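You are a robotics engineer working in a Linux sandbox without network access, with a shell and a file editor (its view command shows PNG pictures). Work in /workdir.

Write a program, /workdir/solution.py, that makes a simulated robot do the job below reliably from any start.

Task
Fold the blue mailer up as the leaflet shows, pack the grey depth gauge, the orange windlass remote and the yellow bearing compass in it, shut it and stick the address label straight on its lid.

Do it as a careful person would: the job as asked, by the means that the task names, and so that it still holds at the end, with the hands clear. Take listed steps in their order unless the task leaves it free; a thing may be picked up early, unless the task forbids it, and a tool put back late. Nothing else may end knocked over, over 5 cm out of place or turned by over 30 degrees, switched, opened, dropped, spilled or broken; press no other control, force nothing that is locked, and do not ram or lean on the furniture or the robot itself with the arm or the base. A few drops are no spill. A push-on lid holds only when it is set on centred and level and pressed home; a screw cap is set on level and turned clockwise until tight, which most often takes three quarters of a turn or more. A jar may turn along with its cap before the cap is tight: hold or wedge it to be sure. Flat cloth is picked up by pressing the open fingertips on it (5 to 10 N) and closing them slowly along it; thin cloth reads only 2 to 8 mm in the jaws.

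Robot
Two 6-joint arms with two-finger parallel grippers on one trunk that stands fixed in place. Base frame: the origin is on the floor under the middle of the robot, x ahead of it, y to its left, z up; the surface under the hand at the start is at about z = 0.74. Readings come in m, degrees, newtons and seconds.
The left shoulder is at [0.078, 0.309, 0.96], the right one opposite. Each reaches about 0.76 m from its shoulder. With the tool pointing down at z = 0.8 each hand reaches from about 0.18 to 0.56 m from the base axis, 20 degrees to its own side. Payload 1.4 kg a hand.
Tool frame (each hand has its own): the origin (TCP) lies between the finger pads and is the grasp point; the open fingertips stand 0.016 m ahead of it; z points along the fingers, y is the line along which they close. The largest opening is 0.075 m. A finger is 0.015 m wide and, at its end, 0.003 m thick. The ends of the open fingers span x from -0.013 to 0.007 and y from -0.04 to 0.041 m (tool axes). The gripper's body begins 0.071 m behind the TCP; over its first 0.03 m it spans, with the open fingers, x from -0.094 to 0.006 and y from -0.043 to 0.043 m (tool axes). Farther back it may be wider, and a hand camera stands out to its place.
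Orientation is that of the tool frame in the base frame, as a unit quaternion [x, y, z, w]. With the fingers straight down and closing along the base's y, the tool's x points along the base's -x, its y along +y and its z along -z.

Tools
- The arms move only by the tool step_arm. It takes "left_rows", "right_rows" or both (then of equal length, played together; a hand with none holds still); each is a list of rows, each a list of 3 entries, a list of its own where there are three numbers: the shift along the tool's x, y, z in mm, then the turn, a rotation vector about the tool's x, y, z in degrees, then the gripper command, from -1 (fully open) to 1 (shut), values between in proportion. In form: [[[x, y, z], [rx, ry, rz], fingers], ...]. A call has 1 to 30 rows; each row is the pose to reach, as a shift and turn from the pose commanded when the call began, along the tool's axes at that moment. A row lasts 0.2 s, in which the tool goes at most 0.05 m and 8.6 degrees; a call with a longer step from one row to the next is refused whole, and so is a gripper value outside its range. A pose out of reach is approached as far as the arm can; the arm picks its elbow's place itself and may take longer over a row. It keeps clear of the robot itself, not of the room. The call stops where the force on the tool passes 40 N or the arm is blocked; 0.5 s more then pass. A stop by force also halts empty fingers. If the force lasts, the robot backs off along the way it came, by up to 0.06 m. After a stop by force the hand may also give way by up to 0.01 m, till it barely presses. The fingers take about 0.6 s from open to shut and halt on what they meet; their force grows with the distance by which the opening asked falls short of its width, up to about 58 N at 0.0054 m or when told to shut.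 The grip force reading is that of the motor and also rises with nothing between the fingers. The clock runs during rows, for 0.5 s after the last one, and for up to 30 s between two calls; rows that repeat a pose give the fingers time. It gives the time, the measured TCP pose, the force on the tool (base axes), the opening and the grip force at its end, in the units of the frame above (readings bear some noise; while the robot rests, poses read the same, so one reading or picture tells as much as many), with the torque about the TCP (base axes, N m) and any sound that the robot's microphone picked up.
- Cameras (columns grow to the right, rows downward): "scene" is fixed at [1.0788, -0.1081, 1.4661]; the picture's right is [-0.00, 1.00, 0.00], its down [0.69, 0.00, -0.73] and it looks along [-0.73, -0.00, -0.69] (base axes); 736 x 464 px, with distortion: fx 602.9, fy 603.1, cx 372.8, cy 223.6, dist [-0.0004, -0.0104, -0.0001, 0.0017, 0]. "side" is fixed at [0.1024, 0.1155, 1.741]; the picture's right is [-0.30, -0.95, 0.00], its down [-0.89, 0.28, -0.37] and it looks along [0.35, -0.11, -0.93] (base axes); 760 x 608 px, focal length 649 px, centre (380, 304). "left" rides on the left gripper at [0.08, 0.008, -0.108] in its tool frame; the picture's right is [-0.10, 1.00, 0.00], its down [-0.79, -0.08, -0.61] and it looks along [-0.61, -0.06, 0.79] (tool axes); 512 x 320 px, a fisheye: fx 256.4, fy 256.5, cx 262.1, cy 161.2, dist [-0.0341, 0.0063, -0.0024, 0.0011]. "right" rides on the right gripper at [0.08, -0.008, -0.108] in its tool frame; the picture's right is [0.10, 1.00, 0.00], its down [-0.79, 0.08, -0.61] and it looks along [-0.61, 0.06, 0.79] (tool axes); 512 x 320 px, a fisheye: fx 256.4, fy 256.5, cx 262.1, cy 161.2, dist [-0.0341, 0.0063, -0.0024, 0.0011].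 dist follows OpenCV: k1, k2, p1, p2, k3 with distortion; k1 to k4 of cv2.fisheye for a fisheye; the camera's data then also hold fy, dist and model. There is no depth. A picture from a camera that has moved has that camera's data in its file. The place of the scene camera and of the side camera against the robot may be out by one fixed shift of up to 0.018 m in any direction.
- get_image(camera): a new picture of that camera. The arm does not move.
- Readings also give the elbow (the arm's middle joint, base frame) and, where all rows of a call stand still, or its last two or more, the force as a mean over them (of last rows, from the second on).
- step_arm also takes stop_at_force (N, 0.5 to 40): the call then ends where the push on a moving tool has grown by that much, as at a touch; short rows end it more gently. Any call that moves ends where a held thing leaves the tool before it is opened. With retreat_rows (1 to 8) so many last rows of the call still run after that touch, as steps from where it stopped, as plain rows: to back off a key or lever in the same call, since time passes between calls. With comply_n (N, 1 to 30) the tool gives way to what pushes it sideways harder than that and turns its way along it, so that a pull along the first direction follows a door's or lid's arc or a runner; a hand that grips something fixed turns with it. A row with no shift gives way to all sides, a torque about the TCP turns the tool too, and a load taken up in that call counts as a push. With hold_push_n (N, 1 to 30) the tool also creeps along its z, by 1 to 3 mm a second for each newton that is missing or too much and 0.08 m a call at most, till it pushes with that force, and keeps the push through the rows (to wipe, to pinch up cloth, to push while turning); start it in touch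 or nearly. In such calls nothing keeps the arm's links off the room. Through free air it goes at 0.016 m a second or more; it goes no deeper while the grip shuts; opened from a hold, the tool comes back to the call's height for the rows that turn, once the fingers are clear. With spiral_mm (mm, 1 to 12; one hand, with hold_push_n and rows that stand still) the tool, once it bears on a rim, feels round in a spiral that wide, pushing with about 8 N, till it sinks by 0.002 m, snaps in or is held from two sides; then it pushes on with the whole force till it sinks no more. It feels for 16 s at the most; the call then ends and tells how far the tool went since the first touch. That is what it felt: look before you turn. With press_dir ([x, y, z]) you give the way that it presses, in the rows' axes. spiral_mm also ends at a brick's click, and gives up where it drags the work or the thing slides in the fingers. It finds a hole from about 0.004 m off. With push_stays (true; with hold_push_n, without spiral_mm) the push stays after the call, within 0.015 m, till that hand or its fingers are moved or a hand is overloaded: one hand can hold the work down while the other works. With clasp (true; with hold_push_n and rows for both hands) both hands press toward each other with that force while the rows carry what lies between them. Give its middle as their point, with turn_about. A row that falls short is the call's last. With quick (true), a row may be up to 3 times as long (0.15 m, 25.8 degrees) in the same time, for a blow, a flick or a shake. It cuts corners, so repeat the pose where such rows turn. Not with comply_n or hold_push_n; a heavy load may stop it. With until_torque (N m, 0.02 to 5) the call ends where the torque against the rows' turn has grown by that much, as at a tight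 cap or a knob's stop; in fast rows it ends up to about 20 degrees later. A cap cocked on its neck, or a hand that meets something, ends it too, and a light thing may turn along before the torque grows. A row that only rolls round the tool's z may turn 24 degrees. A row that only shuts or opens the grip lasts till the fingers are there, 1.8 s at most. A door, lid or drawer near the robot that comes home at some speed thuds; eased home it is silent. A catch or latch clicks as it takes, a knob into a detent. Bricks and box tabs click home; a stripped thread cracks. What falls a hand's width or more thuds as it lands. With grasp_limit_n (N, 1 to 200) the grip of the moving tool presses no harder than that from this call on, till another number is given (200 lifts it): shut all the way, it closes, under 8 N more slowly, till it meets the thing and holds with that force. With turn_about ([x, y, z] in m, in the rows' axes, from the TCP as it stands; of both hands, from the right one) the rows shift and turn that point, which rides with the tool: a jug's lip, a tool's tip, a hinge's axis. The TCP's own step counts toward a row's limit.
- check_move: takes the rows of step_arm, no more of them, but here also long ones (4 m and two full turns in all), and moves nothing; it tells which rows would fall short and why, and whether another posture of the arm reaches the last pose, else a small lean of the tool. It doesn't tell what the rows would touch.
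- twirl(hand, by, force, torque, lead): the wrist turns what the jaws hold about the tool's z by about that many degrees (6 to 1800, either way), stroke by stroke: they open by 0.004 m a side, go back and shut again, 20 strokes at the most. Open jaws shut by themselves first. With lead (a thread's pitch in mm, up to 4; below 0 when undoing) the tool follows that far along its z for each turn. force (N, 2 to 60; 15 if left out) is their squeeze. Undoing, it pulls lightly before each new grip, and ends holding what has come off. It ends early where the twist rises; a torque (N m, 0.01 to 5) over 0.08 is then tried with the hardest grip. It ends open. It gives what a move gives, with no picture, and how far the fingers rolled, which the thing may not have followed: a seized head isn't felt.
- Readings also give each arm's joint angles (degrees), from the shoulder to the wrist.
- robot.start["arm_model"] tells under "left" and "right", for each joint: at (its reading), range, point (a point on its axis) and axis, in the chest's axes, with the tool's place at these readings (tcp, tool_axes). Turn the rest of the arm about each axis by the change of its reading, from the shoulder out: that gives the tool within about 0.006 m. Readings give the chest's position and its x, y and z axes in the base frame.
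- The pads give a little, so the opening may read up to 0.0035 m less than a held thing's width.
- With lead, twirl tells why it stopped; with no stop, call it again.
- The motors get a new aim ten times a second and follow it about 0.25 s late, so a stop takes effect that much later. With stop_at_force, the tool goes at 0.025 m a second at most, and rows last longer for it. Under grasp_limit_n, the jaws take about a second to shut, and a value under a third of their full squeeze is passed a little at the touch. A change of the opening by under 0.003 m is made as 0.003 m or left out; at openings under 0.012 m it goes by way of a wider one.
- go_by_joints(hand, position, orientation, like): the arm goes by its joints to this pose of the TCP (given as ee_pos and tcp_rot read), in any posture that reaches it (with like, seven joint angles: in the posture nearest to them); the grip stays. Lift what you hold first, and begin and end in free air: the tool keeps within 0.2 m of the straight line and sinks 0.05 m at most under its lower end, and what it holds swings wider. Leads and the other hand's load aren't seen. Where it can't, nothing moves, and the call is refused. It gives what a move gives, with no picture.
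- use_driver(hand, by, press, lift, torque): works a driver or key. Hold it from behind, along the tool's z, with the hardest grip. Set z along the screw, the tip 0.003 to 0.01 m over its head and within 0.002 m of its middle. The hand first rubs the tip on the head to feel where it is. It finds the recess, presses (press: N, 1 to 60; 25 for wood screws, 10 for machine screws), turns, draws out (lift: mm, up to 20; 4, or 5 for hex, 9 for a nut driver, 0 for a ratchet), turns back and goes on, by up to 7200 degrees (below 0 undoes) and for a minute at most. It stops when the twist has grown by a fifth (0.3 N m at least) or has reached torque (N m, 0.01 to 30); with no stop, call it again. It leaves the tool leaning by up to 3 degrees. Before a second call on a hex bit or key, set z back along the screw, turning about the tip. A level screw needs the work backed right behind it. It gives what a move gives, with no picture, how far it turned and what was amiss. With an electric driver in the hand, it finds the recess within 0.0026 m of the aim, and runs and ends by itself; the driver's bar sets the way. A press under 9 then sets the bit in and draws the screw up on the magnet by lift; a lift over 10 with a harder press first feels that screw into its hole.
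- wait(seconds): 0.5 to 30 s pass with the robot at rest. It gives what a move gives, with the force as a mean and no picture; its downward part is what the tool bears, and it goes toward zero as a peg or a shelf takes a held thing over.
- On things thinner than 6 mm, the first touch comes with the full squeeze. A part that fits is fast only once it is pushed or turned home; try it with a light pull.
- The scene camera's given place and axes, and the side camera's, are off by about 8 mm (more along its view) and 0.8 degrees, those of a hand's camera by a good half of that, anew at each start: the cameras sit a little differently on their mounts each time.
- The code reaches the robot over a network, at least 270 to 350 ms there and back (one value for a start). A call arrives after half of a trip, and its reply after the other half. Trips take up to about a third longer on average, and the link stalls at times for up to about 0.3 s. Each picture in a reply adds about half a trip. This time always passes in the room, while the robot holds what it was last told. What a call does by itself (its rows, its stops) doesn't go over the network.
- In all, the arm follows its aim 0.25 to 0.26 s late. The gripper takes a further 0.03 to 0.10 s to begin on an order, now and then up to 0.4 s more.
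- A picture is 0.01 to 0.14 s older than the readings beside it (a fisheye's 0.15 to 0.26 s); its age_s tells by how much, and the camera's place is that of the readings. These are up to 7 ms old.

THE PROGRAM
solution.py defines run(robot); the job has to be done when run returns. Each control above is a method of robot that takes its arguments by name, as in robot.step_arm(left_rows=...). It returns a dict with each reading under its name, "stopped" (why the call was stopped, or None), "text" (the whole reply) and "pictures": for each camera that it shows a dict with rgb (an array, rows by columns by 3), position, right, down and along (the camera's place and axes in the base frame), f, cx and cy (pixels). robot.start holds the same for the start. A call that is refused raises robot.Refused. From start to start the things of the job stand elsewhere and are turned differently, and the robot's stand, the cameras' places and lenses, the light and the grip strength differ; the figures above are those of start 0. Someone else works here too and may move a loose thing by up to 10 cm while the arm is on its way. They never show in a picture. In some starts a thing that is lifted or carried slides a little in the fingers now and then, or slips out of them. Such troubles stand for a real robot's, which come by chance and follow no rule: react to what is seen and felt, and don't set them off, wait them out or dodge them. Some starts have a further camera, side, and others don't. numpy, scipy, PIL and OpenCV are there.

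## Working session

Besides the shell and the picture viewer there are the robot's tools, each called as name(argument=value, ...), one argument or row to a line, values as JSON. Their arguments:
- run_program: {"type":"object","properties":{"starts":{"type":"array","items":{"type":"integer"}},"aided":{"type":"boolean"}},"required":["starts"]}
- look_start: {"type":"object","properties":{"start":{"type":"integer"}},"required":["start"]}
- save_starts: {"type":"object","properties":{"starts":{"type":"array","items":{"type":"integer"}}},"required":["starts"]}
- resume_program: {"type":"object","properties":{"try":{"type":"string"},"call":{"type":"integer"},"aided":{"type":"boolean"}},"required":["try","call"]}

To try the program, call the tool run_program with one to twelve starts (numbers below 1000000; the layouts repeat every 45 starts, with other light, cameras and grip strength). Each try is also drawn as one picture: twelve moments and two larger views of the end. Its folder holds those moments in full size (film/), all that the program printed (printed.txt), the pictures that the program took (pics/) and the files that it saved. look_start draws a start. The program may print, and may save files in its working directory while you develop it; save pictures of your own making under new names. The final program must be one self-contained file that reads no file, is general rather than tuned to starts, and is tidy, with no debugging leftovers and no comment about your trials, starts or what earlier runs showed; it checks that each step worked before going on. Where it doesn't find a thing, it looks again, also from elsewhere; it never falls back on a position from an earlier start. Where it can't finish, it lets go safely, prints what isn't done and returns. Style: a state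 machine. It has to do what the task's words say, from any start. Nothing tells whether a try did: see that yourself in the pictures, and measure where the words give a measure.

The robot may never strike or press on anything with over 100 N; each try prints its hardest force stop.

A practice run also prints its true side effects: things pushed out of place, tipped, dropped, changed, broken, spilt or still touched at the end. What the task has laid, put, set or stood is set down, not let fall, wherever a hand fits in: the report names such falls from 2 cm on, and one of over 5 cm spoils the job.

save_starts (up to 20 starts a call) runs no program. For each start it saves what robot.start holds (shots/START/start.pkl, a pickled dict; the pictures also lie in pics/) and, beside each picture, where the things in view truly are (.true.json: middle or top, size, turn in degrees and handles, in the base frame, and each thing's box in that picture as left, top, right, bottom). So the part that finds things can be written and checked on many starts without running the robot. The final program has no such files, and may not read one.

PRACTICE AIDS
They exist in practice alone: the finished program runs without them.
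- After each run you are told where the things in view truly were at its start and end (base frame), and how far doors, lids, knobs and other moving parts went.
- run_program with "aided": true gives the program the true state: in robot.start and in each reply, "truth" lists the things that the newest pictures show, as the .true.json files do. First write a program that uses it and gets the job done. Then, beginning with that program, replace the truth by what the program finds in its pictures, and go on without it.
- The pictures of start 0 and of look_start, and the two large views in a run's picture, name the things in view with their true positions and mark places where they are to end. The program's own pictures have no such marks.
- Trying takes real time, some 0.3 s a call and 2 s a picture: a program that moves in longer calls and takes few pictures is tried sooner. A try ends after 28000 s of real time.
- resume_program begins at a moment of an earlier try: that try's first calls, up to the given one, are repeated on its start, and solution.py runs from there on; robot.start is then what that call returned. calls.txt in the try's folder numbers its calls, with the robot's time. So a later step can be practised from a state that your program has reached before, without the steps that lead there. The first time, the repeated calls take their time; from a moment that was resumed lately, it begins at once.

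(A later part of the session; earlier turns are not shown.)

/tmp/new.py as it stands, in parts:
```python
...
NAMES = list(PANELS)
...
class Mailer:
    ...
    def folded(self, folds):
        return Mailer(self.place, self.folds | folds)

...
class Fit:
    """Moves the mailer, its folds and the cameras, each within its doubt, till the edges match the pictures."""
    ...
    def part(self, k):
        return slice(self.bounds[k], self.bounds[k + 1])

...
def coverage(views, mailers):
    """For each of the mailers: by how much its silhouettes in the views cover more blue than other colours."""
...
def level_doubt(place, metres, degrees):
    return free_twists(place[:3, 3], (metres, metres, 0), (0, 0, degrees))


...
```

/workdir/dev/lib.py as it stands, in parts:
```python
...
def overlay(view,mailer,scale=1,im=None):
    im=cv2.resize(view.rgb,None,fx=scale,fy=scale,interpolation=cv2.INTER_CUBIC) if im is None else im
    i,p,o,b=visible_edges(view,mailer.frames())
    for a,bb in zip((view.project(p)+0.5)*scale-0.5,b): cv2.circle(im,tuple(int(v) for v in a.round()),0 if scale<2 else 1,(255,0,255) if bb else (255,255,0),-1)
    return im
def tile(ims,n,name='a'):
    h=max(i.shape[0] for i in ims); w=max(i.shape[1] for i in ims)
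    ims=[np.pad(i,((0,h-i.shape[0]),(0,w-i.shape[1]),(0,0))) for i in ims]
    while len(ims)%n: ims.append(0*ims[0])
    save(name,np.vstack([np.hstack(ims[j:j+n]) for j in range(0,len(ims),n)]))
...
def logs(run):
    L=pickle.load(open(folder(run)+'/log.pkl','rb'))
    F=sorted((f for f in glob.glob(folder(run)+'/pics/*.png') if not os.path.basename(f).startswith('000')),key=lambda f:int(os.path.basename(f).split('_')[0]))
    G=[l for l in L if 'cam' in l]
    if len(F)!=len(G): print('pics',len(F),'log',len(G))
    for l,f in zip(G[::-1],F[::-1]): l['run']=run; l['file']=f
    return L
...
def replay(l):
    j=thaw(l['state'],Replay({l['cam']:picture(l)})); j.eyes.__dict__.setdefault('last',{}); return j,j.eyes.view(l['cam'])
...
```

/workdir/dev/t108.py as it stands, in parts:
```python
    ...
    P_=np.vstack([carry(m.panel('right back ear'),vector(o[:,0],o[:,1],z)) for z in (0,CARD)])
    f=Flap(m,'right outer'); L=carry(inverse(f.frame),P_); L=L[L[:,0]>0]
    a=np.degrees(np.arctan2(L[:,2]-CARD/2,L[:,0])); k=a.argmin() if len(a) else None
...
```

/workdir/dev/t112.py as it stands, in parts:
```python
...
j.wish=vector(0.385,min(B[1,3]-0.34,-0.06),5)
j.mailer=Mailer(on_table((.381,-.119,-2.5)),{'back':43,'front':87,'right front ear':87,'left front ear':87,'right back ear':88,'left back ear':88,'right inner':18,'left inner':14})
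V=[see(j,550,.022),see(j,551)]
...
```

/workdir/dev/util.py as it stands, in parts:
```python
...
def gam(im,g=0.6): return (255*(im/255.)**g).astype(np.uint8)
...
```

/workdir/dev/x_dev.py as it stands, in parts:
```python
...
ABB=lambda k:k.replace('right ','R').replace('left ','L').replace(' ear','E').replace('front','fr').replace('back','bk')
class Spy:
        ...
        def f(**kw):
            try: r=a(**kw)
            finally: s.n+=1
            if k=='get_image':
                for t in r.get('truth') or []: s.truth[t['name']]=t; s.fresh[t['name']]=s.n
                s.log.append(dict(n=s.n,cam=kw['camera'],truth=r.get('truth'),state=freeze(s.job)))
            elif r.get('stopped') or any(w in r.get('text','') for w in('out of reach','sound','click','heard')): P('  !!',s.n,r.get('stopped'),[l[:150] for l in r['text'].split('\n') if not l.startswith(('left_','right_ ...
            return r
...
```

```bash
cd /workdir; cut -c1-220 runs/080_start118/trace.txt
```

```text
   522 look rs q0.69 (0.382 -0.120 -3)  | RbkE 88/75
# 522 lock the walls t1184 cpu1 | RbkE=75 RfrE=87 bk=43 Rinner=17 fr=87
# 522 hoist the back t1184 cpu1 | RbkE=75 RfrE=87 bk=43 Rinner=17 fr=87
  choose 0.9 l [0.111, 0.02, -26.55, -0.402]  help 1.6 [-0.02, -0.15, 89.44, -40.0, 0.06] 19s
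   526 look rs q0.69 (0.381 -0.119 -3)  | RbkE 88/75
   536 look ls q0.71 (0.381 -0.120 -3)  | RbkE 84/75
   543 grasp l 2.1
   548 look rs q0.64 (0.378 -0.119 -3)  | RbkE 84/75 bk 89/43 LbkE 90/96
# 548 lock the walls t1241 cpu21 | RbkE=75 RfrE=87 bk=43 Rinner=17 fr=87 LbkE=96 LfrE=87
   555 look rs q0.71 (0.383 -0.118 -3)  | RbkE 84/75 LbkE 90/96
   564 held Router=-0.0 Rinner=16.7 l op 2.1 lag 5.1 F [ 2. -1.  6.] r op 0.0 lag 4.0 F [-0.  0.  0.]
   568 look rs q0.76 (0.382 -0.118 -3) Router=-2? Rinner=29? | RbkE 84/76 Router 45/-0 Rinner 18/24 LbkE 90/97
   570 look rsr q0.72 (0.381 -0.118 -3) Router=-2? Rinner=31 | RbkE 84/76 Router 45/-0 Rinner 31/24 LbkE 90/97
   572 look rsrr q0.69 (0.380 -0.118 -3) Router=0? Rinner=27? | RbkE 84/76 Router 45/-0 Rinner 31/24 LbkE 90/97
   574 look rsrrr q0.70 (0.381 -0.117 -3) Router=1? Rinner=22? | RbkE 84/76 Router 45/-0 Rinner 31/24 LbkE 90/97
# 574 lock the walls t1312 cpu48 | RbkE=76 RfrE=87 Rinner=24 fr=87 LbkE=97 LfrE=87 Linner=12
   577 look rs q0.71 (0.382 -0.117 -3)  | RbkE 84/76 Router 43/-0 Rinner 31/24 LbkE 90/97
  !! 604 stopped in row 3 (right hand): the force on the tool passed its limit at 46 N (the readings are from after the stop); the commanded pose is now the measured one ["right joints allow a turn about the tool's z of:
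  SETBACK 604 stopped in row 3 (right hand): the force on the tool passed its limit at 46 N (the readings are from after the stop); the commanded pose is now the measured one lock_walls/roll_side/follow/play
   612 look rs q0.67 (0.391 -0.125 4) Router=40? Rinner=30? | RbkE 84/76 Router 43/-0 Rinner 31/24
   614 look rs q0.65 (0.391 -0.125 4) Router=40? Rinner=30? | RbkE 84/76 Router 43/-0 Rinner 31/24
   616 look rsr q0.61 (0.393 -0.125 4) Router=2? Rinner=121? | RbkE 84/76 Router 43/-0 Rinner 31/24
   619 look rsrr q0.62 (0.393 -0.125 4) Router=-1? Rinner=125 | RbkE 84/76 Router 43/-0 Rinner 125/24
   622 look rsrrr q0.61 (0.393 -0.125 4) Router=1? Rinner=125 | RbkE 85/76 Router 43/-0 Rinner 125/24
# 622 lock the walls t1419 cpu83 | RbkE=76 RfrE=87 Rtop=3 bk=92 Rinner=24 fr=87 LfrE=87 Linner=12
   625 look rs q0.62 (0.394 -0.126 4)  | RbkE 85/89 Router 43/0 Rinner 125/24
  !! 645 stopped in row 2 (right hand): the force on the tool passed its limit at 49 N (the readings are from after the stop); the commanded pose is now the measured one ["right joints allow a turn about the tool's z of:
  SETBACK 645 stopped in row 2 (right hand): the force on the tool passed its limit at 49 N (the readings are from after the stop); the commanded pose is now the measured one lock_walls/roll_side/follow/play
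   653 look rs q0.71 (0.394 -0.127 6) Router=43? Rinner=125? | RbkE 85/89 Router 43/0 Rinner 125/24
   655 look rs q0.68 (0.395 -0.127 6) Router=42? Rinner=125? | RbkE 85/89 Router 43/0 Rinner 125/24
   657 look rsr q0.62 (0.396 -0.126 6) Router=42? Rinner=129? | RbkE 85/89 Router 43/0 Rinner 125/24
   659 look rsrr q0.64 (0.398 -0.127 6) Router=-0? Rinner=7? | Router 43/-0 Rinner 125/24
   661 look rsrrr q0.62 (0.398 -0.127 6) Router=-2? Rinner=128 | Router 43/-0 Rinner 128/24 Linner 15/12
# 661 lock the walls t1507 cpu113 | RbkE=83 RfrE=88 Rtop=3 bk=92 Rinner=24 fr=86 LbkE=87 LfrE=87 Linner=12
   667 look rs q0.61 (0.398 -0.128 6)  | Router 43/0 Rinner 128/24 Louter -2/0 Linner 15/12
  !! 685 stopped in row 3 (right hand): the force on the tool passed its limit at 51 N (the readings are from after the stop); the commanded pose is now the measured one ["right joints allow a turn about the tool's z of:
  SETBACK 685 stopped in row 3 (right hand): the force on the tool passed its limit at 51 N (the readings are from after the stop); the commanded pose is now the measured one lock_walls/roll_side/follow/play
   693 look rs q0.68 (0.394 -0.129 6) Router=43? Rinner=128? | Router 43/0 Rinner 128/24 fr 87/83 Linner 15/12
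   695 look rs q0.69 (0.394 -0.129 6) Router=42? Rinner=128? | Router 43/0 Rinner 128/24 fr 87/83 Linner 15/12
   697 look rsr q0.61 (0.395 -0.128 6) Router=41? Rinner=131? | Router 43/0 Rinner 128/24 fr 87/83 Linner 15/12
   699 look rsrr q0.60 (0.396 -0.128 6) Router=-0? Rinner=128? | RbkE 85/79 Router 43/0 Rinner 128/24 Linner 15/12
   701 look rsrrr q0.57 (0.397 -0.127 6) Router=-0? Rinner=128 | RbkE 85/79 Router 43/0 Rinner 128/24 Linner 15/12
# 701 lock the walls t1593 cpu147 | RbkE=79 RfrE=88 Rtop=4 bk=92 Rinner=24 fr=83 LbkE=87 LfrE=87 Linner=12
   704 look rs q0.60 (0.398 -0.129 6)  | RbkE 85/79 Router 43/0 Rinner 128/24 Louter -2/0 Linner 15/12
   728 held Router=-0.0 Rinner=23.8 l op 2.1 lag 7.0 F [0. 0. 7.] r op 33.9 lag 2.4 F [ 0. -0. -0.]
   748 look rs q0.64 (0.393 -0.129 5) Router=84? Rinner=97? | RbkE 85/72 Router 90/-0 Rinner 98/24 Louter -3/0 Linner 15/12
   750 look rsr q0.61 (0.393 -0.130 5) Router=86? Rinner=98? | RbkE 85/72 Router 90/-0 Rinner 98/24 fr 85/89 Louter -3/0
   752 look rsrr q0.58 (0.393 -0.130 5) Router=87? Rinner=97? | RbkE 85/72 Router 90/-0 Rinner 98/24 fr 85/89 Louter -3/0 Linner 15/12
   754 look rsrrr q0.63 (0.393 -0.130 5) Router=93? Rinner=98? | RbkE 85/72 Router 90/-0 Rinner 98/24 fr 85/89 Louter -3/0 Linner 15/12
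# 754 lock the walls t1700 cpu171 | RbkE=72 Rwing=-2 RfrE=88 Rtop=4 bk=92 Rinner=24 LfrE=87 Linner=12
   758 look rs q0.57 (0.396 -0.130 5)  | RbkE 85/72 Router 93/-0 Rinner 98/24 fr 86/89 Louter -3/0
   767 look rs q0.60 (0.394 -0.132 5) Router=93? Rinner=100? | RbkE 85/72 Router 90/-0 Rinner 98/24 Louter -3/0
   770 look rsr q0.59 (0.393 -0.132 5) Router=-2? Rinner=-10? | RbkE 85/72 Router 90/-0 Rinner 98/24 Louter -3/0
   772 look rsrr q0.62 (0.392 -0.131 5) Router=-1? Rinner=-10? | RbkE 85/72 Router 90/-0 Rinner 98/24 Louter -3/0
   774 look rsrrr q0.59 (0.392 -0.130 5) Router=93? Rinner=102? | RbkE 84/72 Router 90/-0 Rinner 98/24 Louter -2/0
# 774 lock the walls t1750 cpu197 | RbkE=72 Rwing=-2 RfrE=87 Rtop=4 bk=92 Rinner=24 LfrE=87 Linner=12
   778 look rs q0.58 (0.392 -0.130 5)  | RbkE 84/72 Router 90/-0 Rinner 98/24
   786 look rs q0.67 (0.392 -0.130 5) Router=95? Rinner=104? | RbkE 84/72 Router 90/-0 Rinner 98/24
   789 look rsr q0.65 (0.393 -0.130 5) Router=96? Rinner=105? | RbkE 84/72 Router 90/-0 Rinner 98/24
   791 look rsrr q0.65 (0.393 -0.129 5) Router=95? Rinner=108? | RbkE 84/72 Router 90/-0 Rinner 98/24
   793 look rsrrr q0.62 (0.393 -0.129 5) Router=95? Rinner=102? | RbkE 84/72 Router 90/-0 Rinner 98/24
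# 793 lock the walls t1800 cpu222 | RbkE=72 RfrE=86 Rtop=4 bk=92 Rinner=24 LfrE=87 Linner=12
   797 look rs q0.62 (0.392 -0.129 5)  | RbkE 84/72 Router 93/0 Rinner 98/24
   805 look rs q0.63 (0.391 -0.130 5) Router=94? Rinner=99? | RbkE 84/72 Router 90/0 Rinner 98/24
   808 look rsr q0.62 (0.392 -0.130 5) Router=94? Rinner=99? | RbkE 84/72 Router 90/0 Rinner 98/24
   810 look rsrr q0.60 (0.393 -0.131 5) Router=97? Rinner=104? | RbkE 84/72 Router 90/-0 Rinner 98/24
   812 look rsrrr q0.61 (0.393 -0.131 5) Router=98? Rinner=103? | RbkE 83/72 Router 90/-0 Rinner 98/24
# 812 lock the walls t1852 cpu248 | RbkE=72 RfrE=86 Rtop=4 bk=92 Rinner=24 LfrE=87 Linner=12
   818 look rs q0.63 (0.391 -0.131 5)  | RbkE 83/72 Router 90/0 Rinner 98/24
   826 look rs q0.64 (0.391 -0.130 5) Router=97? Rinner=105? | RbkE 83/72 Router 90/0 Rinner 98/24
   829 look rsr q0.61 (0.392 -0.130 5) Router=92? Rinner=103? | RbkE 83/72 Router 90/0 Rinner 98/24
   831 look rsrr q0.64 (0.392 -0.131 5) Router=96? Rinner=103? | RbkE 83/72 Router 90/0 Rinner 98/24
   833 look rsrrr q0.62 (0.392 -0.130 5) Router=97? Rinner=106? | RbkE 83/72 Router 90/0 Rinner 98/24
# 833 lock the walls t1904 cpu271 | RbkE=72 RfrE=86 Rtop=4 bk=92 Rinner=24 LfrE=87 Linner=12
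   837 look rs q0.64 (0.391 -0.130 5)  | RbkE 83/72 Router 90/-0 Rinner 98/24
   845 look rs q0.62 (0.391 -0.130 5) Router=90? Rinner=98? | RbkE 83/72 Router 90/-0 Rinner 98/24
   848 look rsr q0.66 (0.392 -0.131 5) Router=98? Rinner=97? | RbkE 83/72 Router 90/-0 Rinner 98/24
   850 look rsrr q0.67 (0.392 -0.130 5) Router=96? Rinner=97? | RbkE 83/72 Router 90/-0 Rinner 98/24
   852 look rsrrr q0.65 (0.392 -0.130 5) Router=96? Rinner=105? | RbkE 82/72 Router 90/-0 Rinner 98/24
# 852 lock the walls t1956 cpu294 | RbkE=72 RfrE=85 Rtop=4 bk=92 Rinner=24 LfrE=87 Linner=12
   855 look rs q0.66 (0.391 -0.130 5)  | RbkE 82/72 Router 94/-0 Rinner 98/24
   863 look rs q0.68 (0.391 -0.132 5) Router=29? Rinner=10? | RbkE 82/72 Router 90/-0 Rinner 98/24
   866 look rsr q0.66 (0.392 -0.131 5) Router=97? Rinner=100? | RbkE 82/72 Router 90/-0 Rinner 98/24
   868 look rsrr q0.68 (0.391 -0.130 5) Router=94? Rinner=98? | RbkE 82/72 Router 90/-0 Rinner 98/24
   870 look rsrrr q0.66 (0.392 -0.130 5) Router=99? Rinner=100? | RbkE 82/72 Router 90/-0 Rinner 98/24
```

View /workdir/runs/080_start118/film.png

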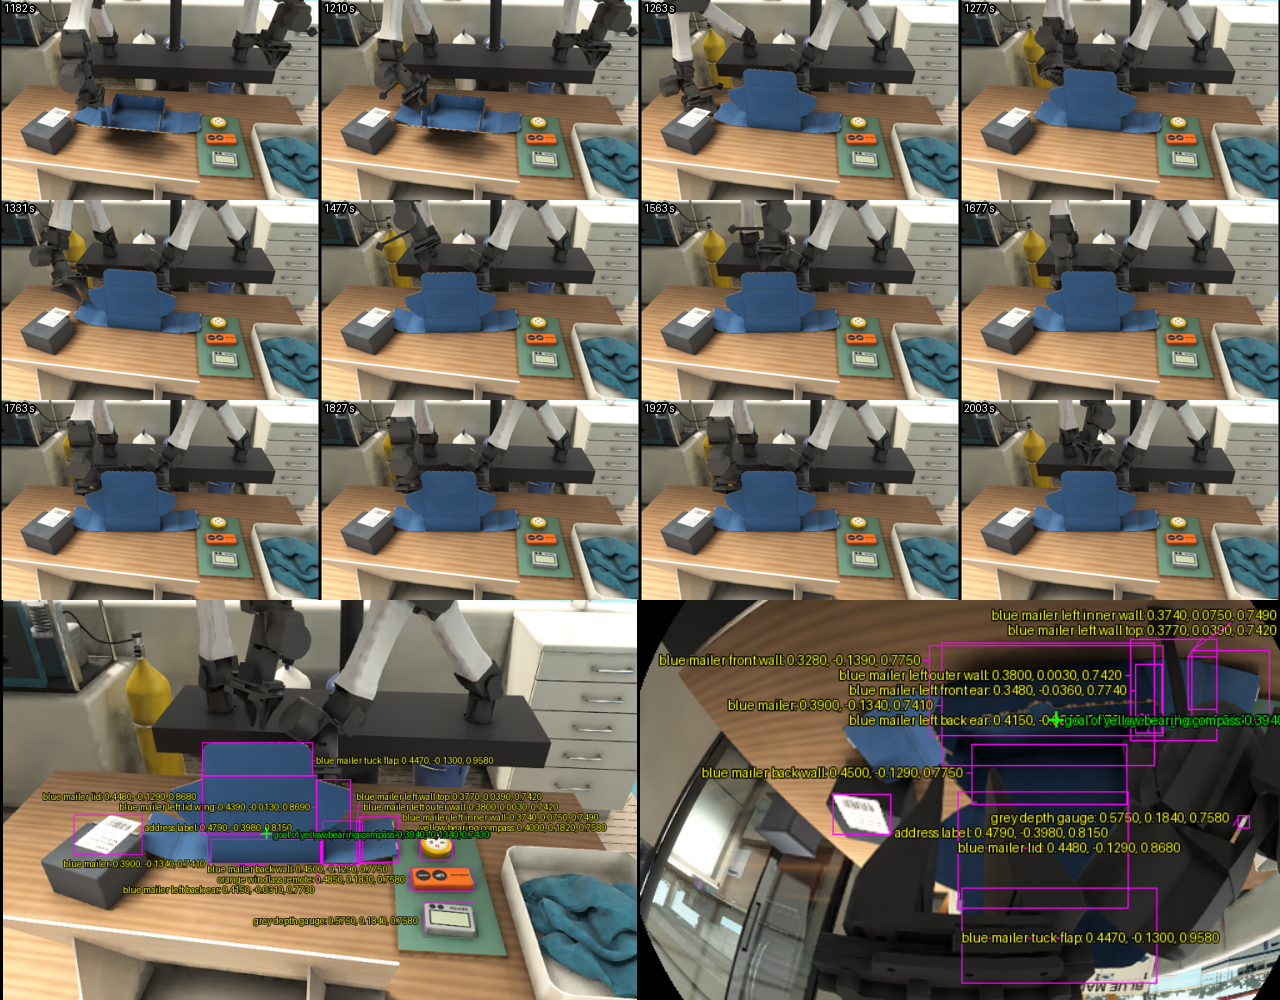

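```bash
cd /workdir/dev; cat p30_fit.py; sed -n 40,80p lib.py
```

```text
# ---------------------------------------------------------------- the mailer in pictures

def outline_samples(step=0.004):
    """Points on the panels' outlines: panel, place, outward normal, and whether the edge is a cut one."""
    polygons = [p[3].astype(np.float32) for p in PANELS.values()]
    rows = []
    for index, polygon in enumerate(polygons):
        for a, b in zip(polygon, np.roll(polygon, -1, 0)):
            length = float(np.linalg.norm(b - a))
            normal = np.array([b[1] - a[1], a[0] - b[0]]) / length
            count = max(1, int(length / step))
            for t in (np.arange(count) + 0.5) / count:
                u, v = a + t * (b - a)
                notch, tab = abs(v) < 0.012 and u < -0.12, abs(v) > 0.24 and 0.02 < abs(u) < 0.045
                beside = tuple(float(c) for c in (u, v) + normal * 0.0005)
                cut = all(cv2.pointPolygonTest(p, beside, False) < 0 for p in polygons)
                far = tuple(float(c) for c in (u, v) + normal * 0.005)
                slit = cut and any(cv2.pointPolygonTest(p, far, False) >= 0 for p in polygons)
                if not notch and not tab:
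                    rows.append((index, u, v, *normal, cut, slit))
    rows = np.array(rows)
    return rows[:, 0].astype(int), rows[:, 1:3], rows[:, 3:5], rows[:, 5] > 0, rows[:, 6] > 0


def carried_by():
    """[i, j]: whether panel i moves when the crease of panel j is folded."""
    table = np.zeros((len(NAMES), len(NAMES)), bool)
    for i, name in enumerate(NAMES):
        while name is not None:
            table[i, NAMES.index(name)] = True
            name = PANELS[name][0]
    return table


def outline_bounds():
    """For each panel the half planes (nx, ny, offset) that bound it."""
    bounds = np.zeros((len(NAMES), max(len(p[3]) for p in PANELS.values()), 3))
    for index, (_, _, _, outline) in enumerate(PANELS.values()):
        hull = cv2.convexHull(outline.astype(np.float32))[:, 0].astype(float)
        for k, (a, b) in enumerate(zip(hull, np.roll(hull, -1, 0))):
            normal = unit((b[1] - a[1], a[0] - b[0]))
            bounds[index, k] = *normal, normal @ a
    return bounds


SAMPLE_PANEL, SAMPLE_PLACE, SAMPLE_NORMAL, SAMPLE_CUT, SAMPLE_SLIT = outline_samples()
CARRIED, BOUNDS = carried_by(), outline_bounds()


def first_hits(frames, eye, points):
    """Where the rays through these points first meet a panel: the share of the way (inf for none), the panel."""
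    rotation, origin = frames[:, :3, :3], frames[:, :3, 3]
    start = np.einsum('pi,pij->pj', eye - origin, rotation)
    rays = (points - eye) @ rotation
    with np.errstate(divide='ignore', invalid='ignore'):
        share = (CARD / 2 - start[:, None, 2]) / rays[..., 2]
        place = start[:, None, :2] + share[..., None] * rays[..., :2]
        inside = (place @ BOUNDS[..., :2].transpose(0, 2, 1) <= BOUNDS[:, None, :, 2] + 1e-9).all(2)
    share = np.where(inside & (share > 0), share, np.inf)
    return share.min(0), share.argmin(0)


def visible_edges(view, frames):
    """Edge samples that the view should show: index, place, outward direction, and whether card lies behind."""
    m = frames[SAMPLE_PANEL]
    middle = np.einsum('nij,nj->ni', m[:, :3, :2], SAMPLE_PLACE) + m[:, :3, 2] * CARD / 2 + m[:, :3, 3]
    normal = np.einsum('nij,nj->ni', m[:, :3, :2], SAMPLE_NORMAL)
    face = m[:, :3, 2]
    distance = np.linalg.norm(middle - view.eye, axis=1)
    out = np.cross(np.cross(face, normal), middle - view.eye)
    out *= (np.sign((out * normal).sum(1) + 1e-12) / np.linalg.norm(out, axis=1))[:, None]
    facing = (face * (view.eye - middle)).sum(1) / distance
    corner = middle + scaled(face, np.sign(np.where(SAMPLE_CUT, facing, (face * out).sum(1))) * CARD / 2)
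    pixel = (distance / view.focal[0])[:, None]
    beyond, other = first_hits(frames, view.eye, corner + out * 3.5 * pixel)
    before = first_hits(frames, view.eye, middle - normal * 0.001)[0]
    clear = 1 - 0.004 / distance
    backed = np.isfinite(beyond)
    beside = np.where(SAMPLE_SLIT[:, None], normal * 0.005, out * 0.0007)
    slit = ~backed & np.isfinite(first_hits(frames, view.eye, middle + beside)[0])
    askew = abs((frames[other, :3, 2] * face).sum(1)) < 0.85
    keep = (~slit & (distance > 0.06) & (abs(facing) * 0.05 > 7 * pixel[:, 0]) & (before > clear) & (beyond > clear) & view.shows(view.project(corner), 5)
            & (~backed | (SAMPLE_CUT & askew & (beyond > 1 + 0.006 / distance))))
    index = np.flatnonzero(keep)
    index = index[~view.hidden(corner[index])]
    return index, corner[index], out[index], backed[index]


def find_edges(view, pixels, normals, reach, backed):
    """For each line across an edge: how far out the picture shows the edge (nan where it does not)."""
    spacing = np.maximum(reach / 16, 0.4)[:, None]
    steps = np.arange(-24, 25) * spacing
    lines = pixels[:, None] + steps[..., None] * normals[:, None]
    blue, light = view.sample(view.blueness, lines), view.sample(view.light, lines)
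    steps, inner, outer = steps[:, 7:-7], blue[:, :-14], blue[:, 14:]
    fall = (blue[:, 5:-9] - blue[:, 9:-5]) * ((inner > 0.12) & (outer < 0.6 * inner - 0.08))
    shade = abs(light[:, 5:-9] - light[:, 9:-5]) * ((inner > 0.12) & (outer > 0.12))
    strength = np.where(backed[:, None], shade, fall) * (abs(steps) <= reach[:, None] + spacing)
    strength *= view.shows(lines[:, 7:-7])
    best = np.clip((strength * (1 - 0.4 * (steps / reach[:, None]) ** 2)).argmax(1), 1, steps.shape[1] - 2)
    rows = np.arange(len(best))
    a, b, c = strength[rows, best - 1], strength[rows, best], strength[rows, best + 1]
    offset = steps[rows, best] + spacing[:, 0] * np.clip(0.5 * (a - c) / (a - 2 * b + c - 1e-9), -1, 1)
    return np.where((b > 0.06) & (b >= a) & (b >= c), offset, np.nan)


class Fit:
    """Moves the mailer, its folds and the cameras, each within its doubt, till the edges match the pictures."""

    def __init__(self, mailer, views, place_doubt, fold_doubt, rounds=9):
        self.start, self.views, self.place_doubt = mailer, [copy.copy(view) for view in views], place_doubt
        self.fold_doubt = np.array([fold_doubt.get(name, 0.0) for name in NAMES[1:]])
        self.start_poses = [view.pose for view in views]
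        self.bounds = np.cumsum([0, place_doubt.shape[1], len(self.fold_doubt)] + [v.slack.shape[1] for v in views])
        self.x = np.zeros(self.bounds[-1])
        self.mailer = mailer
        for k in range(rounds):
            self.improve(3 * 0.6 ** k if k < rounds - 2 else 0)

    def part(self, k):
        return slice(self.bounds[k], self.bounds[k + 1])

    def measure(self, k, frames, width):
        """Rows of the linear problem for one view."""
        view = self.views[k]
        index, points, out, backed = visible_edges(view, frames)
        if not len(index):
            return np.zeros((0, len(self.x))), *np.zeros((4, 0))
        pixels = view.project(points)
        slope = np.stack([view.project(points + a * 1e-5) - pixels for a in (X, Y, Z)], 2) * 1e5
        along = np.einsum('nij,nj->ni', slope, np.cross(out, points - view.eye))
        normals = along[:, ::-1] * (1, -1) / np.linalg.norm(along, axis=1)[:, None]
        normals *= np.sign(np.einsum('ni,nij,nj->n', normals, slope, out))[:, None]
        pull = np.einsum('ni,nij->nj', normals, slope)
        lever = np.c_[pull, np.cross(points, pull)]
        creases = twist(carry(frames, CREASE_POINTS), turned(frames, CREASE_AXES))
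        rows = np.zeros((len(index), len(self.x)))
        rows[:, self.part(0)] = lever @ self.place_doubt
        rows[:, self.part(1)] = (lever @ creases.T * CARRIED[SAMPLE_PANEL[index]])[:, 1:] * np.radians(self.fold_doubt)
        rows[:, self.part(2 + k)] = -lever @ view.slack
        reach = np.clip(width * np.linalg.norm(rows, axis=1), 2.5, 45)
        noise = np.hypot(0.4, 0.0005 * np.linalg.norm(pull, axis=1)) * np.where(backed, 1.7, 1)
        return rows, find_edges(view, pixels, normals, reach, backed), np.maximum(noise, reach / 5), index, backed

    def improve(self, width):
        frames = self.mailer.frames()
        parts = [self.measure(k, frames, width) for k in range(len(self.views))]
        rows, offsets, noise, index, backed = (np.concatenate(column) for column in zip(*parts))
        found = np.isfinite(offsets)
        self.telling = abs(rows[:, self.part(1)]) > 0.08 * self.fold_doubt
        rows, offsets, noise = rows[found], offsets[found], noise[found]
        step = np.zeros(len(self.x))
        for scale in (3, 2, 1.5, 1.2, 1):
            weight = 0.25 / noise ** 2 / (1 + ((offsets - rows @ step) / (scale * noise)) ** 2)
            self.information = (rows.T * weight) @ rows
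            step = np.linalg.solve(self.information + np.eye(len(step)), (rows.T * weight) @ offsets - self.x)
        self.x += step
        self.spread = np.sqrt(np.diag(np.linalg.inv(self.information + np.eye(len(step)))))
        matched = np.zeros(len(found), bool)
        matched[found] = abs(offsets - rows @ step) < 2 * noise
        self.panel, self.matched, self.backed = SAMPLE_PANEL[index.astype(int)], matched, backed > 0
        folds = np.array(list(self.start.folds.values())) + self.x[self.part(1)] * self.fold_doubt
        self.mailer = Mailer(twisted(self.start.place, self.place_doubt @ self.x[self.part(0)]), zip(NAMES[1:], folds))
        for k, view in enumerate(self.views):
            view.pose = twisted(self.start_poses[k], view.slack @ self.x[self.part(2 + k)])

    @property
    def quality(self):
        """The share of the expected outline that the pictures show where it should be."""
        return self.matched[~self.backed].sum() / max(30, (~self.backed).sum())

    @property
    def score(self):
        return (np.where(self.matched, 1, -1) * np.where(self.backed, 0.5, 1)).sum()

    def shows(self, name):
        """Whether the pictures pin down the angle of a crease."""
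        k = NAMES.index(name) - 1
        own = self.matched[self.telling[:, k]]
        return own.sum() >= max(12, 0.55 * len(own)) and self.spread[self.part(1)][k] * self.fold_doubt[k] < 1.4


def insight(view, frames, name):
    """How much a view would tell of the angle of a crease."""
    k = NAMES.index(name)
    index, points, out, backed = visible_edges(view, frames)
    own = CARRIED[SAMPLE_PANEL[index], k]
    motion = cross(turned(frames[k], CREASE_AXES[k]), points - carry(frames[k], CREASE_POINTS[k]))
    rates = np.minimum(abs((motion * out).sum(1)) / size(points - view.eye), 0.15)
    return (rates ** 2 * np.where(backed, 0.25, 1))[own].sum() * min(1.0, (~own & ~backed).sum() / 100)


def panel_loops():
    """The panels' outlines with their long sides cut up, for lenses that bend them: panel and place of each point."""
    rows = [(index, *(a + t * (b - a)), CARD / 2) for index, (_, _, _, outline) in enumerate(PANELS.values())
            for a, b in zip(outline, np.roll(outline, -1, 0)) for t in np.arange(0, 1, 1 / math.ceil(size(b - a) / 0.05))]
    rows = np.array(rows)
    return rows[:, 0].astype(int), rows[:, 1:]


LOOP_PANEL, LOOP_PLACE = panel_loops()


def coverage(views, mailers):
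    """For each of the mailers: by how much its silhouettes in the views cover more blue than other colours."""
    points = np.array([carry(mailer.frames()[LOOP_PANEL], LOOP_PLACE) for mailer in mailers])
    scores, cuts = np.zeros(len(mailers)), np.flatnonzero(np.diff(LOOP_PANEL)) + 1
    for view in views:
        evidence = cv2.resize(view.evidence(['blue'], ['wood', 'green', 'grey', 'dark', 'white']), None, fx=1 / 3, fy=1 / 3,
                              interpolation=cv2.INTER_AREA)
        area = (3 * max(size(points.mean((0, 1)) - view.eye), 0.2) / view.focal[0]) ** 2
        for k, pixels in enumerate(np.clip((view.project(points) - 1) / 3, -3000, 3000)):
            mask = np.zeros(evidence.shape, np.uint8)
            for loop in np.split((8 * pixels).astype(np.int32), cuts):
                cv2.fillPoly(mask, [loop], 1, shift=3)
            scores[k] += area * evidence[mask > 0].sum()
    return scores


def seek(views, mailer, metres, degrees, ranges, random):
    """The mailer, moved so far at the most and with folds within their ranges, that best covers the blue."""
    def guess(x, y, yaw, *folds):
        return Mailer(mailer.place @ frame(turn(Z, yaw), (x, y, 0)), mailer.folds | dict(zip(ranges, folds)))

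    bounds = [(-metres, metres)] * 2 + [(-degrees, degrees)] + list(ranges.values())
    best = optimise(lambda tries: coverage(views, [guess(*row) for row in tries]), *zip(*bounds), random, 90, 9)[0]
    return guess(*best)
    return L
def picture(l): return l.get('pic') or loadpic(l['file'])
def replay(l):
    j=thaw(l['state'],Replay({l['cam']:picture(l)})); j.eyes.__dict__.setdefault('last',{}); return j,j.eyes.view(l['cam'])
def worst(j,h,M,n=3,other=None):
    a=j.arms[h]; R=[]
    for part,steps in M.parts.items():
        for k,s in enumerate(steps):
            if s.card is None: continue
            q=a.true.solve(s.pose)[0]; Q=Posture(a,q[None],np.array([s.opening]),s.yielding(a.true.frames(q))[None]); m=j.room.margins(Q,s.card.frames(),other,s.touch)[0]
            R.append((round(float(m.min()),2),part,k,m.round(1).tolist(),q.round().tolist()))
    for r in sorted(R)[:n]: print('   ',*r)

class Idle: start={}; truth={}; fresh={}; n=0
def load(run,n):
    L=pickle.load(open(folder(run)+'/log.pkl','rb')); l=[l for l in L if l['n']<=n][-1]; return thaw(l['state'],Idle())
```

```bash
cd /workdir/dev; export OMP_NUM_THREADS=1 OPENBLAS_NUM_THREADS=1; cat > t113.py <<'E'
from lib import *
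L=logs('080_start118'); by={l['n']:l for l in L}
print([ (l['n'],l['cam'][0]) for l in L if not l.get('peek')][:60])
def detail(f,name):
    k=NAMES.index(name)-1; own=f.matched[f.telling[:,k]]
    return '%s=%.0f %d/%d sp%.1f'%(ABB(name),f.mailer.folds[name],own.sum(),len(own),f.spread[f.part(1)][k]*f.fold_doubt[k])
def views(ns):
    V=[]
    for n in ns: j,v=replay(by[n]); V.append(v)
    return j,V
ims=[]
for ns in ([567,568],[567,568,570],[567,568,570,572],[567,568,570,572,574]):
    j,V=views(ns); d=dict.fromkeys(NAMES[1:],0.7)|{'right outer':7,'right inner':7}
    for o,i in((45,18),(0,24),(0,18)):
        m=j.mailer.folded({'right outer':o,'right inner':i}); f=Fit(m,V,level_doubt(m.place,.005,2),d)
        print(ns,o,i,'q%.2f score %.0f cov %.4f'%(f.quality,f.score,coverage(V,[f.mailer])[0]),detail(f,'right outer'),detail(f,'right inner'))
        if len(ns)==5 and i==24: ims=[cv2.resize(gam(overlay(v,f.mailer,2)),(768,480)) for v in f.views]
tile(ims,2)
E
python3 t113.py
```

```text
pics 98 log 97
[(521, 'r'), (522, 's'), (525, 'r'), (526, 's'), (535, 'l'), (536, 's'), (547, 'r'), (548, 's'), (554, 'r'), (555, 's'), (564, 's'), (567, 'r'), (568, 's'), (570, 'r'), (572, 'r'), (574, 'r'), (576, 'r'), (577, 's'), (611, 'r'), (612, 's'), (613, 'r'), (614, 's'), (616, 'r'), (619, 'r'), (622, 'r'), (624, 'r'), (625, 's'), (652, 'r'), (653, 's'), (654, 'r'), (655, 's'), (657, 'r'), (659, 'r'), (661, 'r'), (666, 'r'), (667, 's'), (692, 'r'), (693, 's'), (694, 'r'), (695, 's'), (697, 'r'), (699, 'r'), (701, 'r'), (703, 'r'), (704, 's'), (728, 's'), (747, 'r'), (748, 's'), (750, 'r'), (752, 'r'), (754, 'r'), (757, 'r'), (758, 's'), (766, 'r'), (767, 's'), (770, 'r'), (772, 'r'), (774, 'r'), (777, 'r'), (778, 's')]
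[567, 568] 45 18 q0.69 score 187 cov 0.0795 Router=53 13/96 sp2.4 Rinner=22 13/70 sp5.8
[567, 568] 0 24 q0.71 score 248 cov 0.1000 Router=0 46/109 sp0.6 Rinner=22 33/74 sp1.6
[567, 568] 0 18 q0.72 score 260 cov 0.0998 Router=1 48/109 sp0.6 Rinner=21 35/74 sp1.6
[567, 568, 570] 45 18 q0.63 score 208 cov 0.1082 Router=38 3/153 sp2.6 Rinner=18 3/88 sp4.5
[567, 568, 570] 0 24 q0.69 score 318 cov 0.1302 Router=0 83/188 sp0.5 Rinner=23 47/114 sp1.4
[567, 568, 570] 0 18 q0.69 score 326 cov 0.1301 Router=0 82/188 sp0.5 Rinner=23 45/117 sp1.4
[567, 568, 570, 572] 45 18 q0.58 score 164 cov 0.1529 Router=22 6/217 sp2.3 Rinner=27 7/133 sp2.6
[567, 568, 570, 572] 0 24 q0.68 score 352 cov 0.1687 Router=1 101/219 sp0.5 Rinner=23 43/118 sp1.4
[567, 568, 570, 572] 0 18 q0.71 score 418 cov 0.1687 Router=1 105/218 sp0.5 Rinner=22 47/118 sp1.3
[567, 568, 570, 572, 574] 45 18 q0.68 score 462 cov 0.2247 Router=2 130/291 sp0.5 Rinner=24 40/138 sp1.4
[567, 568, 570, 572, 574] 0 24 q0.70 score 500 cov 0.2237 Router=1 153/285 sp0.4 Rinner=22 68/151 sp1.2
[567, 568, 570, 572, 574] 0 18 q0.70 score 507 cov 0.2235 Router=1 148/286 sp0.4 Rinner=22 68/151 sp1.2
```

View /tmp/a.png

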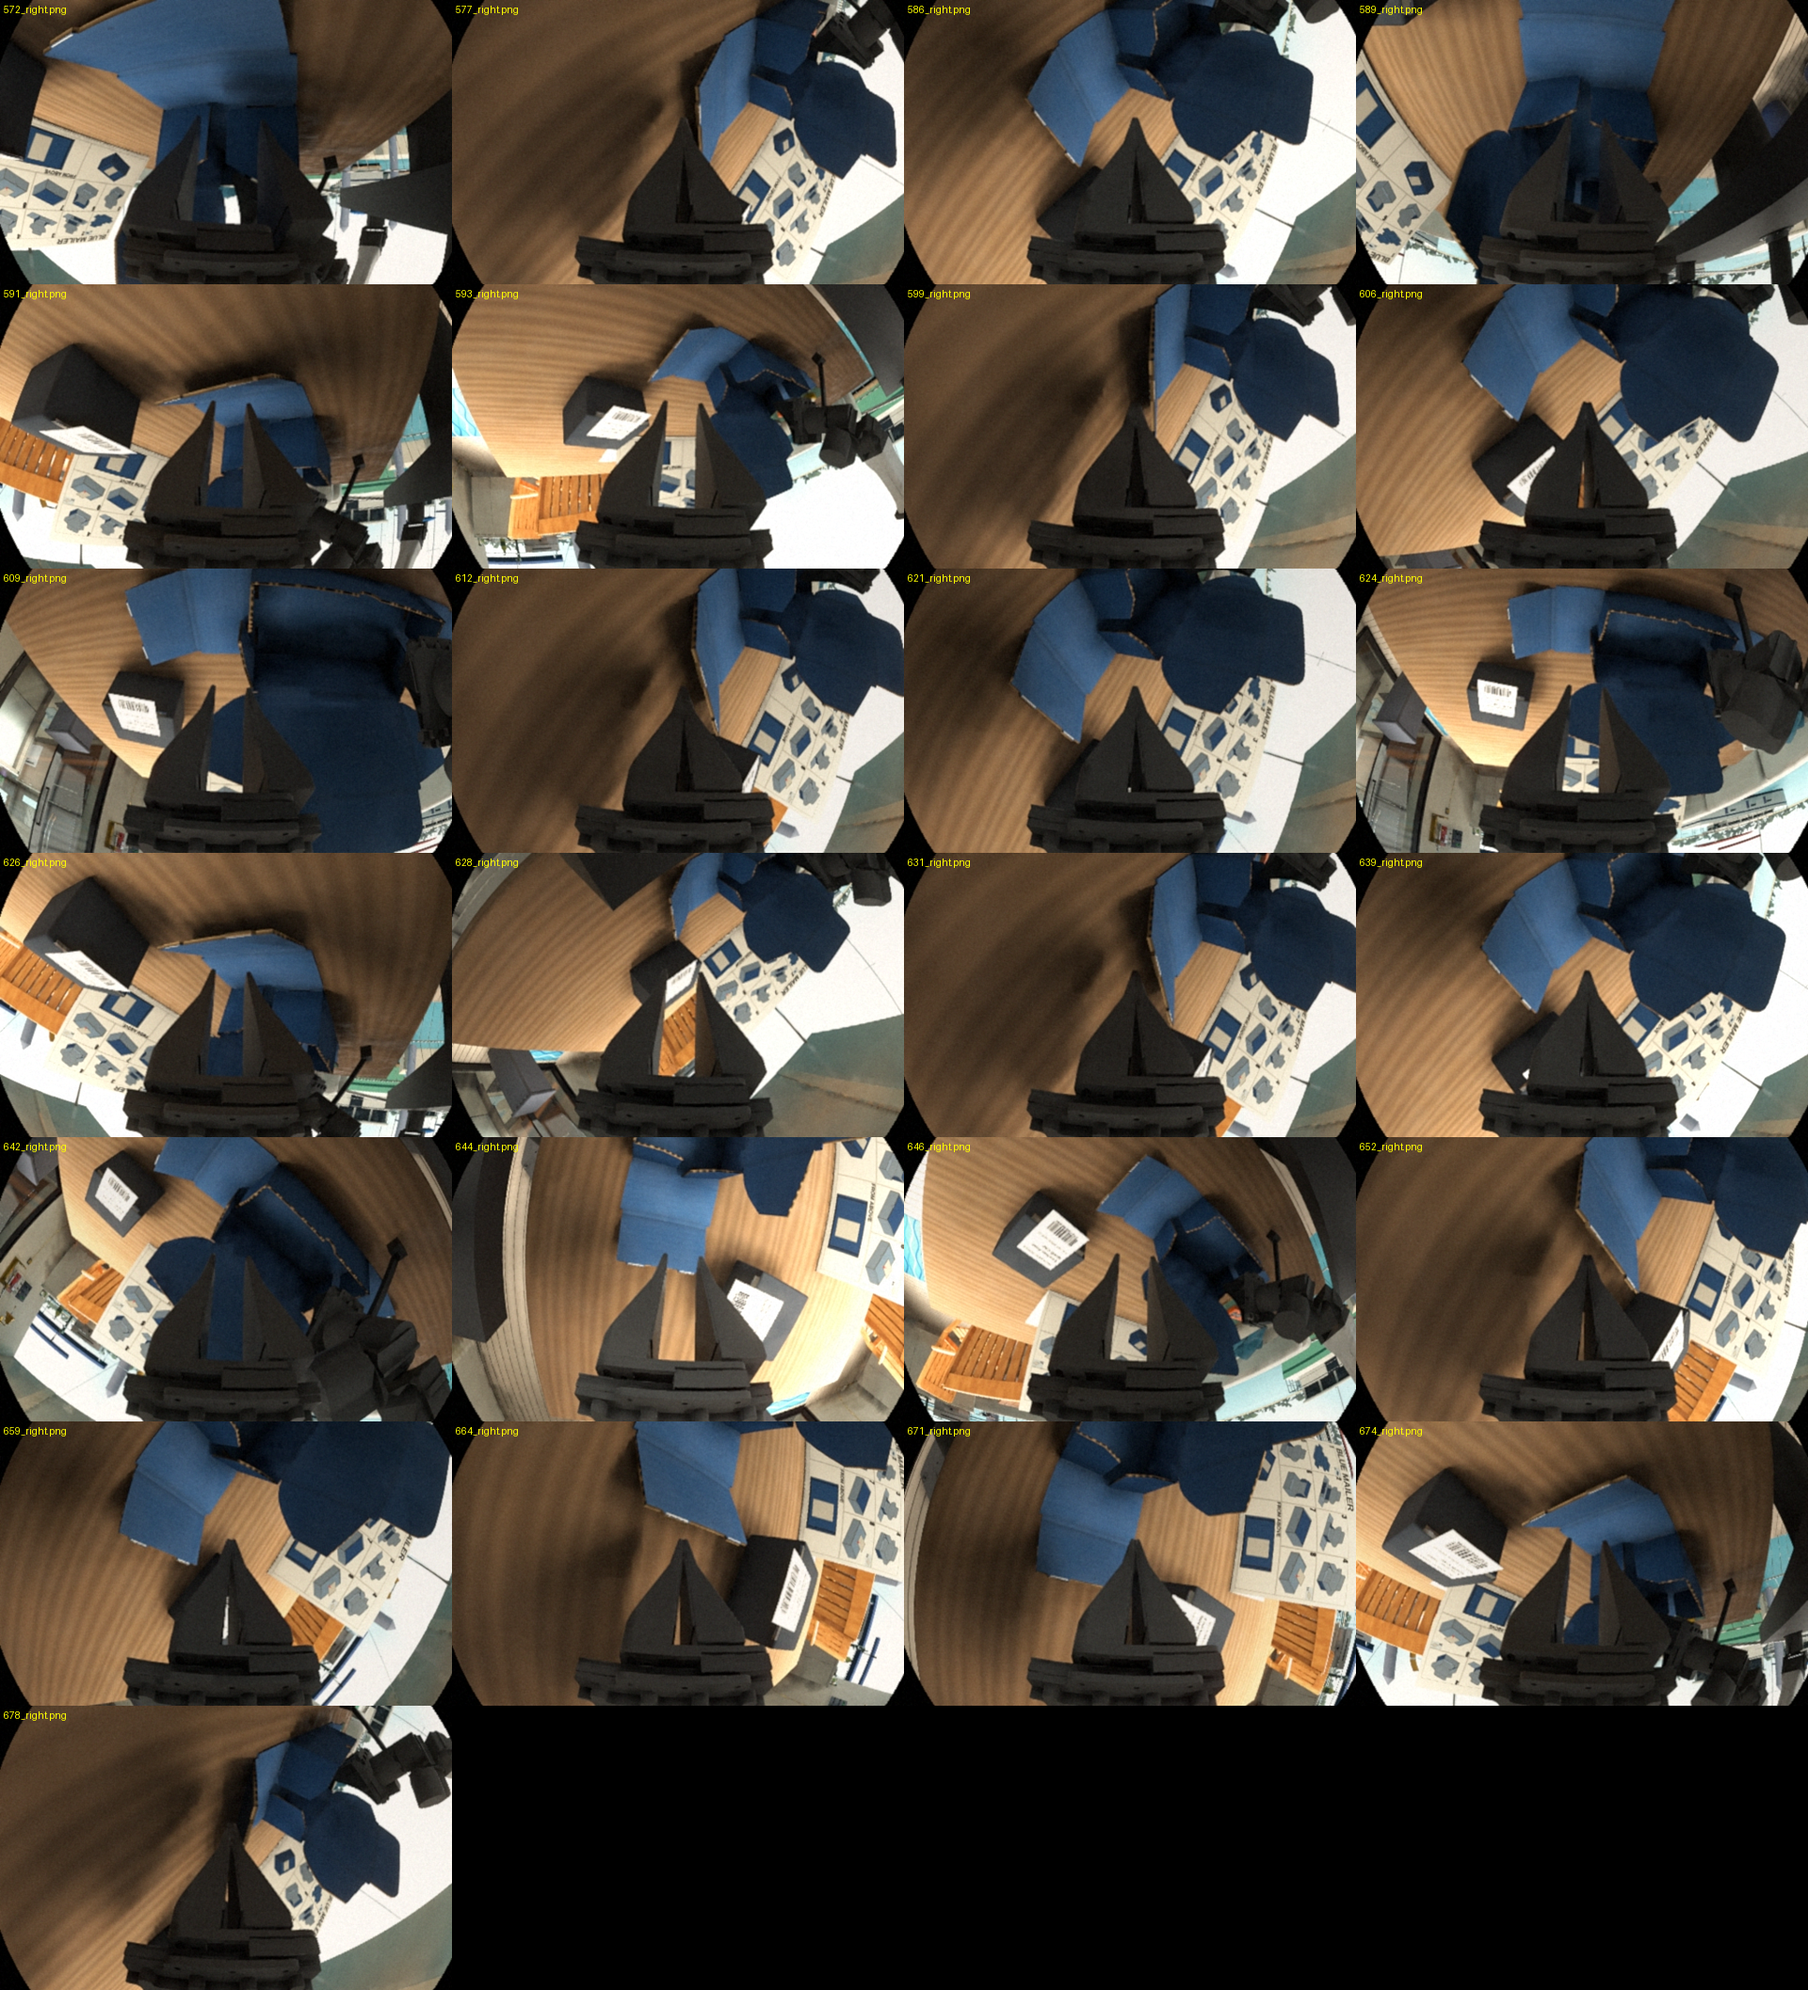

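```bash
cd /workdir/dev; grep -n "def save" -A3 util.py; ls -la /workdir/v/a.png
```

```text
16:def save(name,rgb): cv2.imwrite('/workdir/v/'+name+'.png',np.ascontiguousarray(rgb[:,:,::-1]) if rgb.ndim==3 else rgb)
17-def gam(im,g=0.6): return (255*(im/255.)**g).astype(np.uint8)
18-def proj(c,P):
19-    R=np.array([c['right'],c['down'],c['along']]); X=(np.asarray(P)-c['position'])@R.T
-rw-r--r-- 1 agent agent 2733740 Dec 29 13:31 /workdir/v/a.png
```

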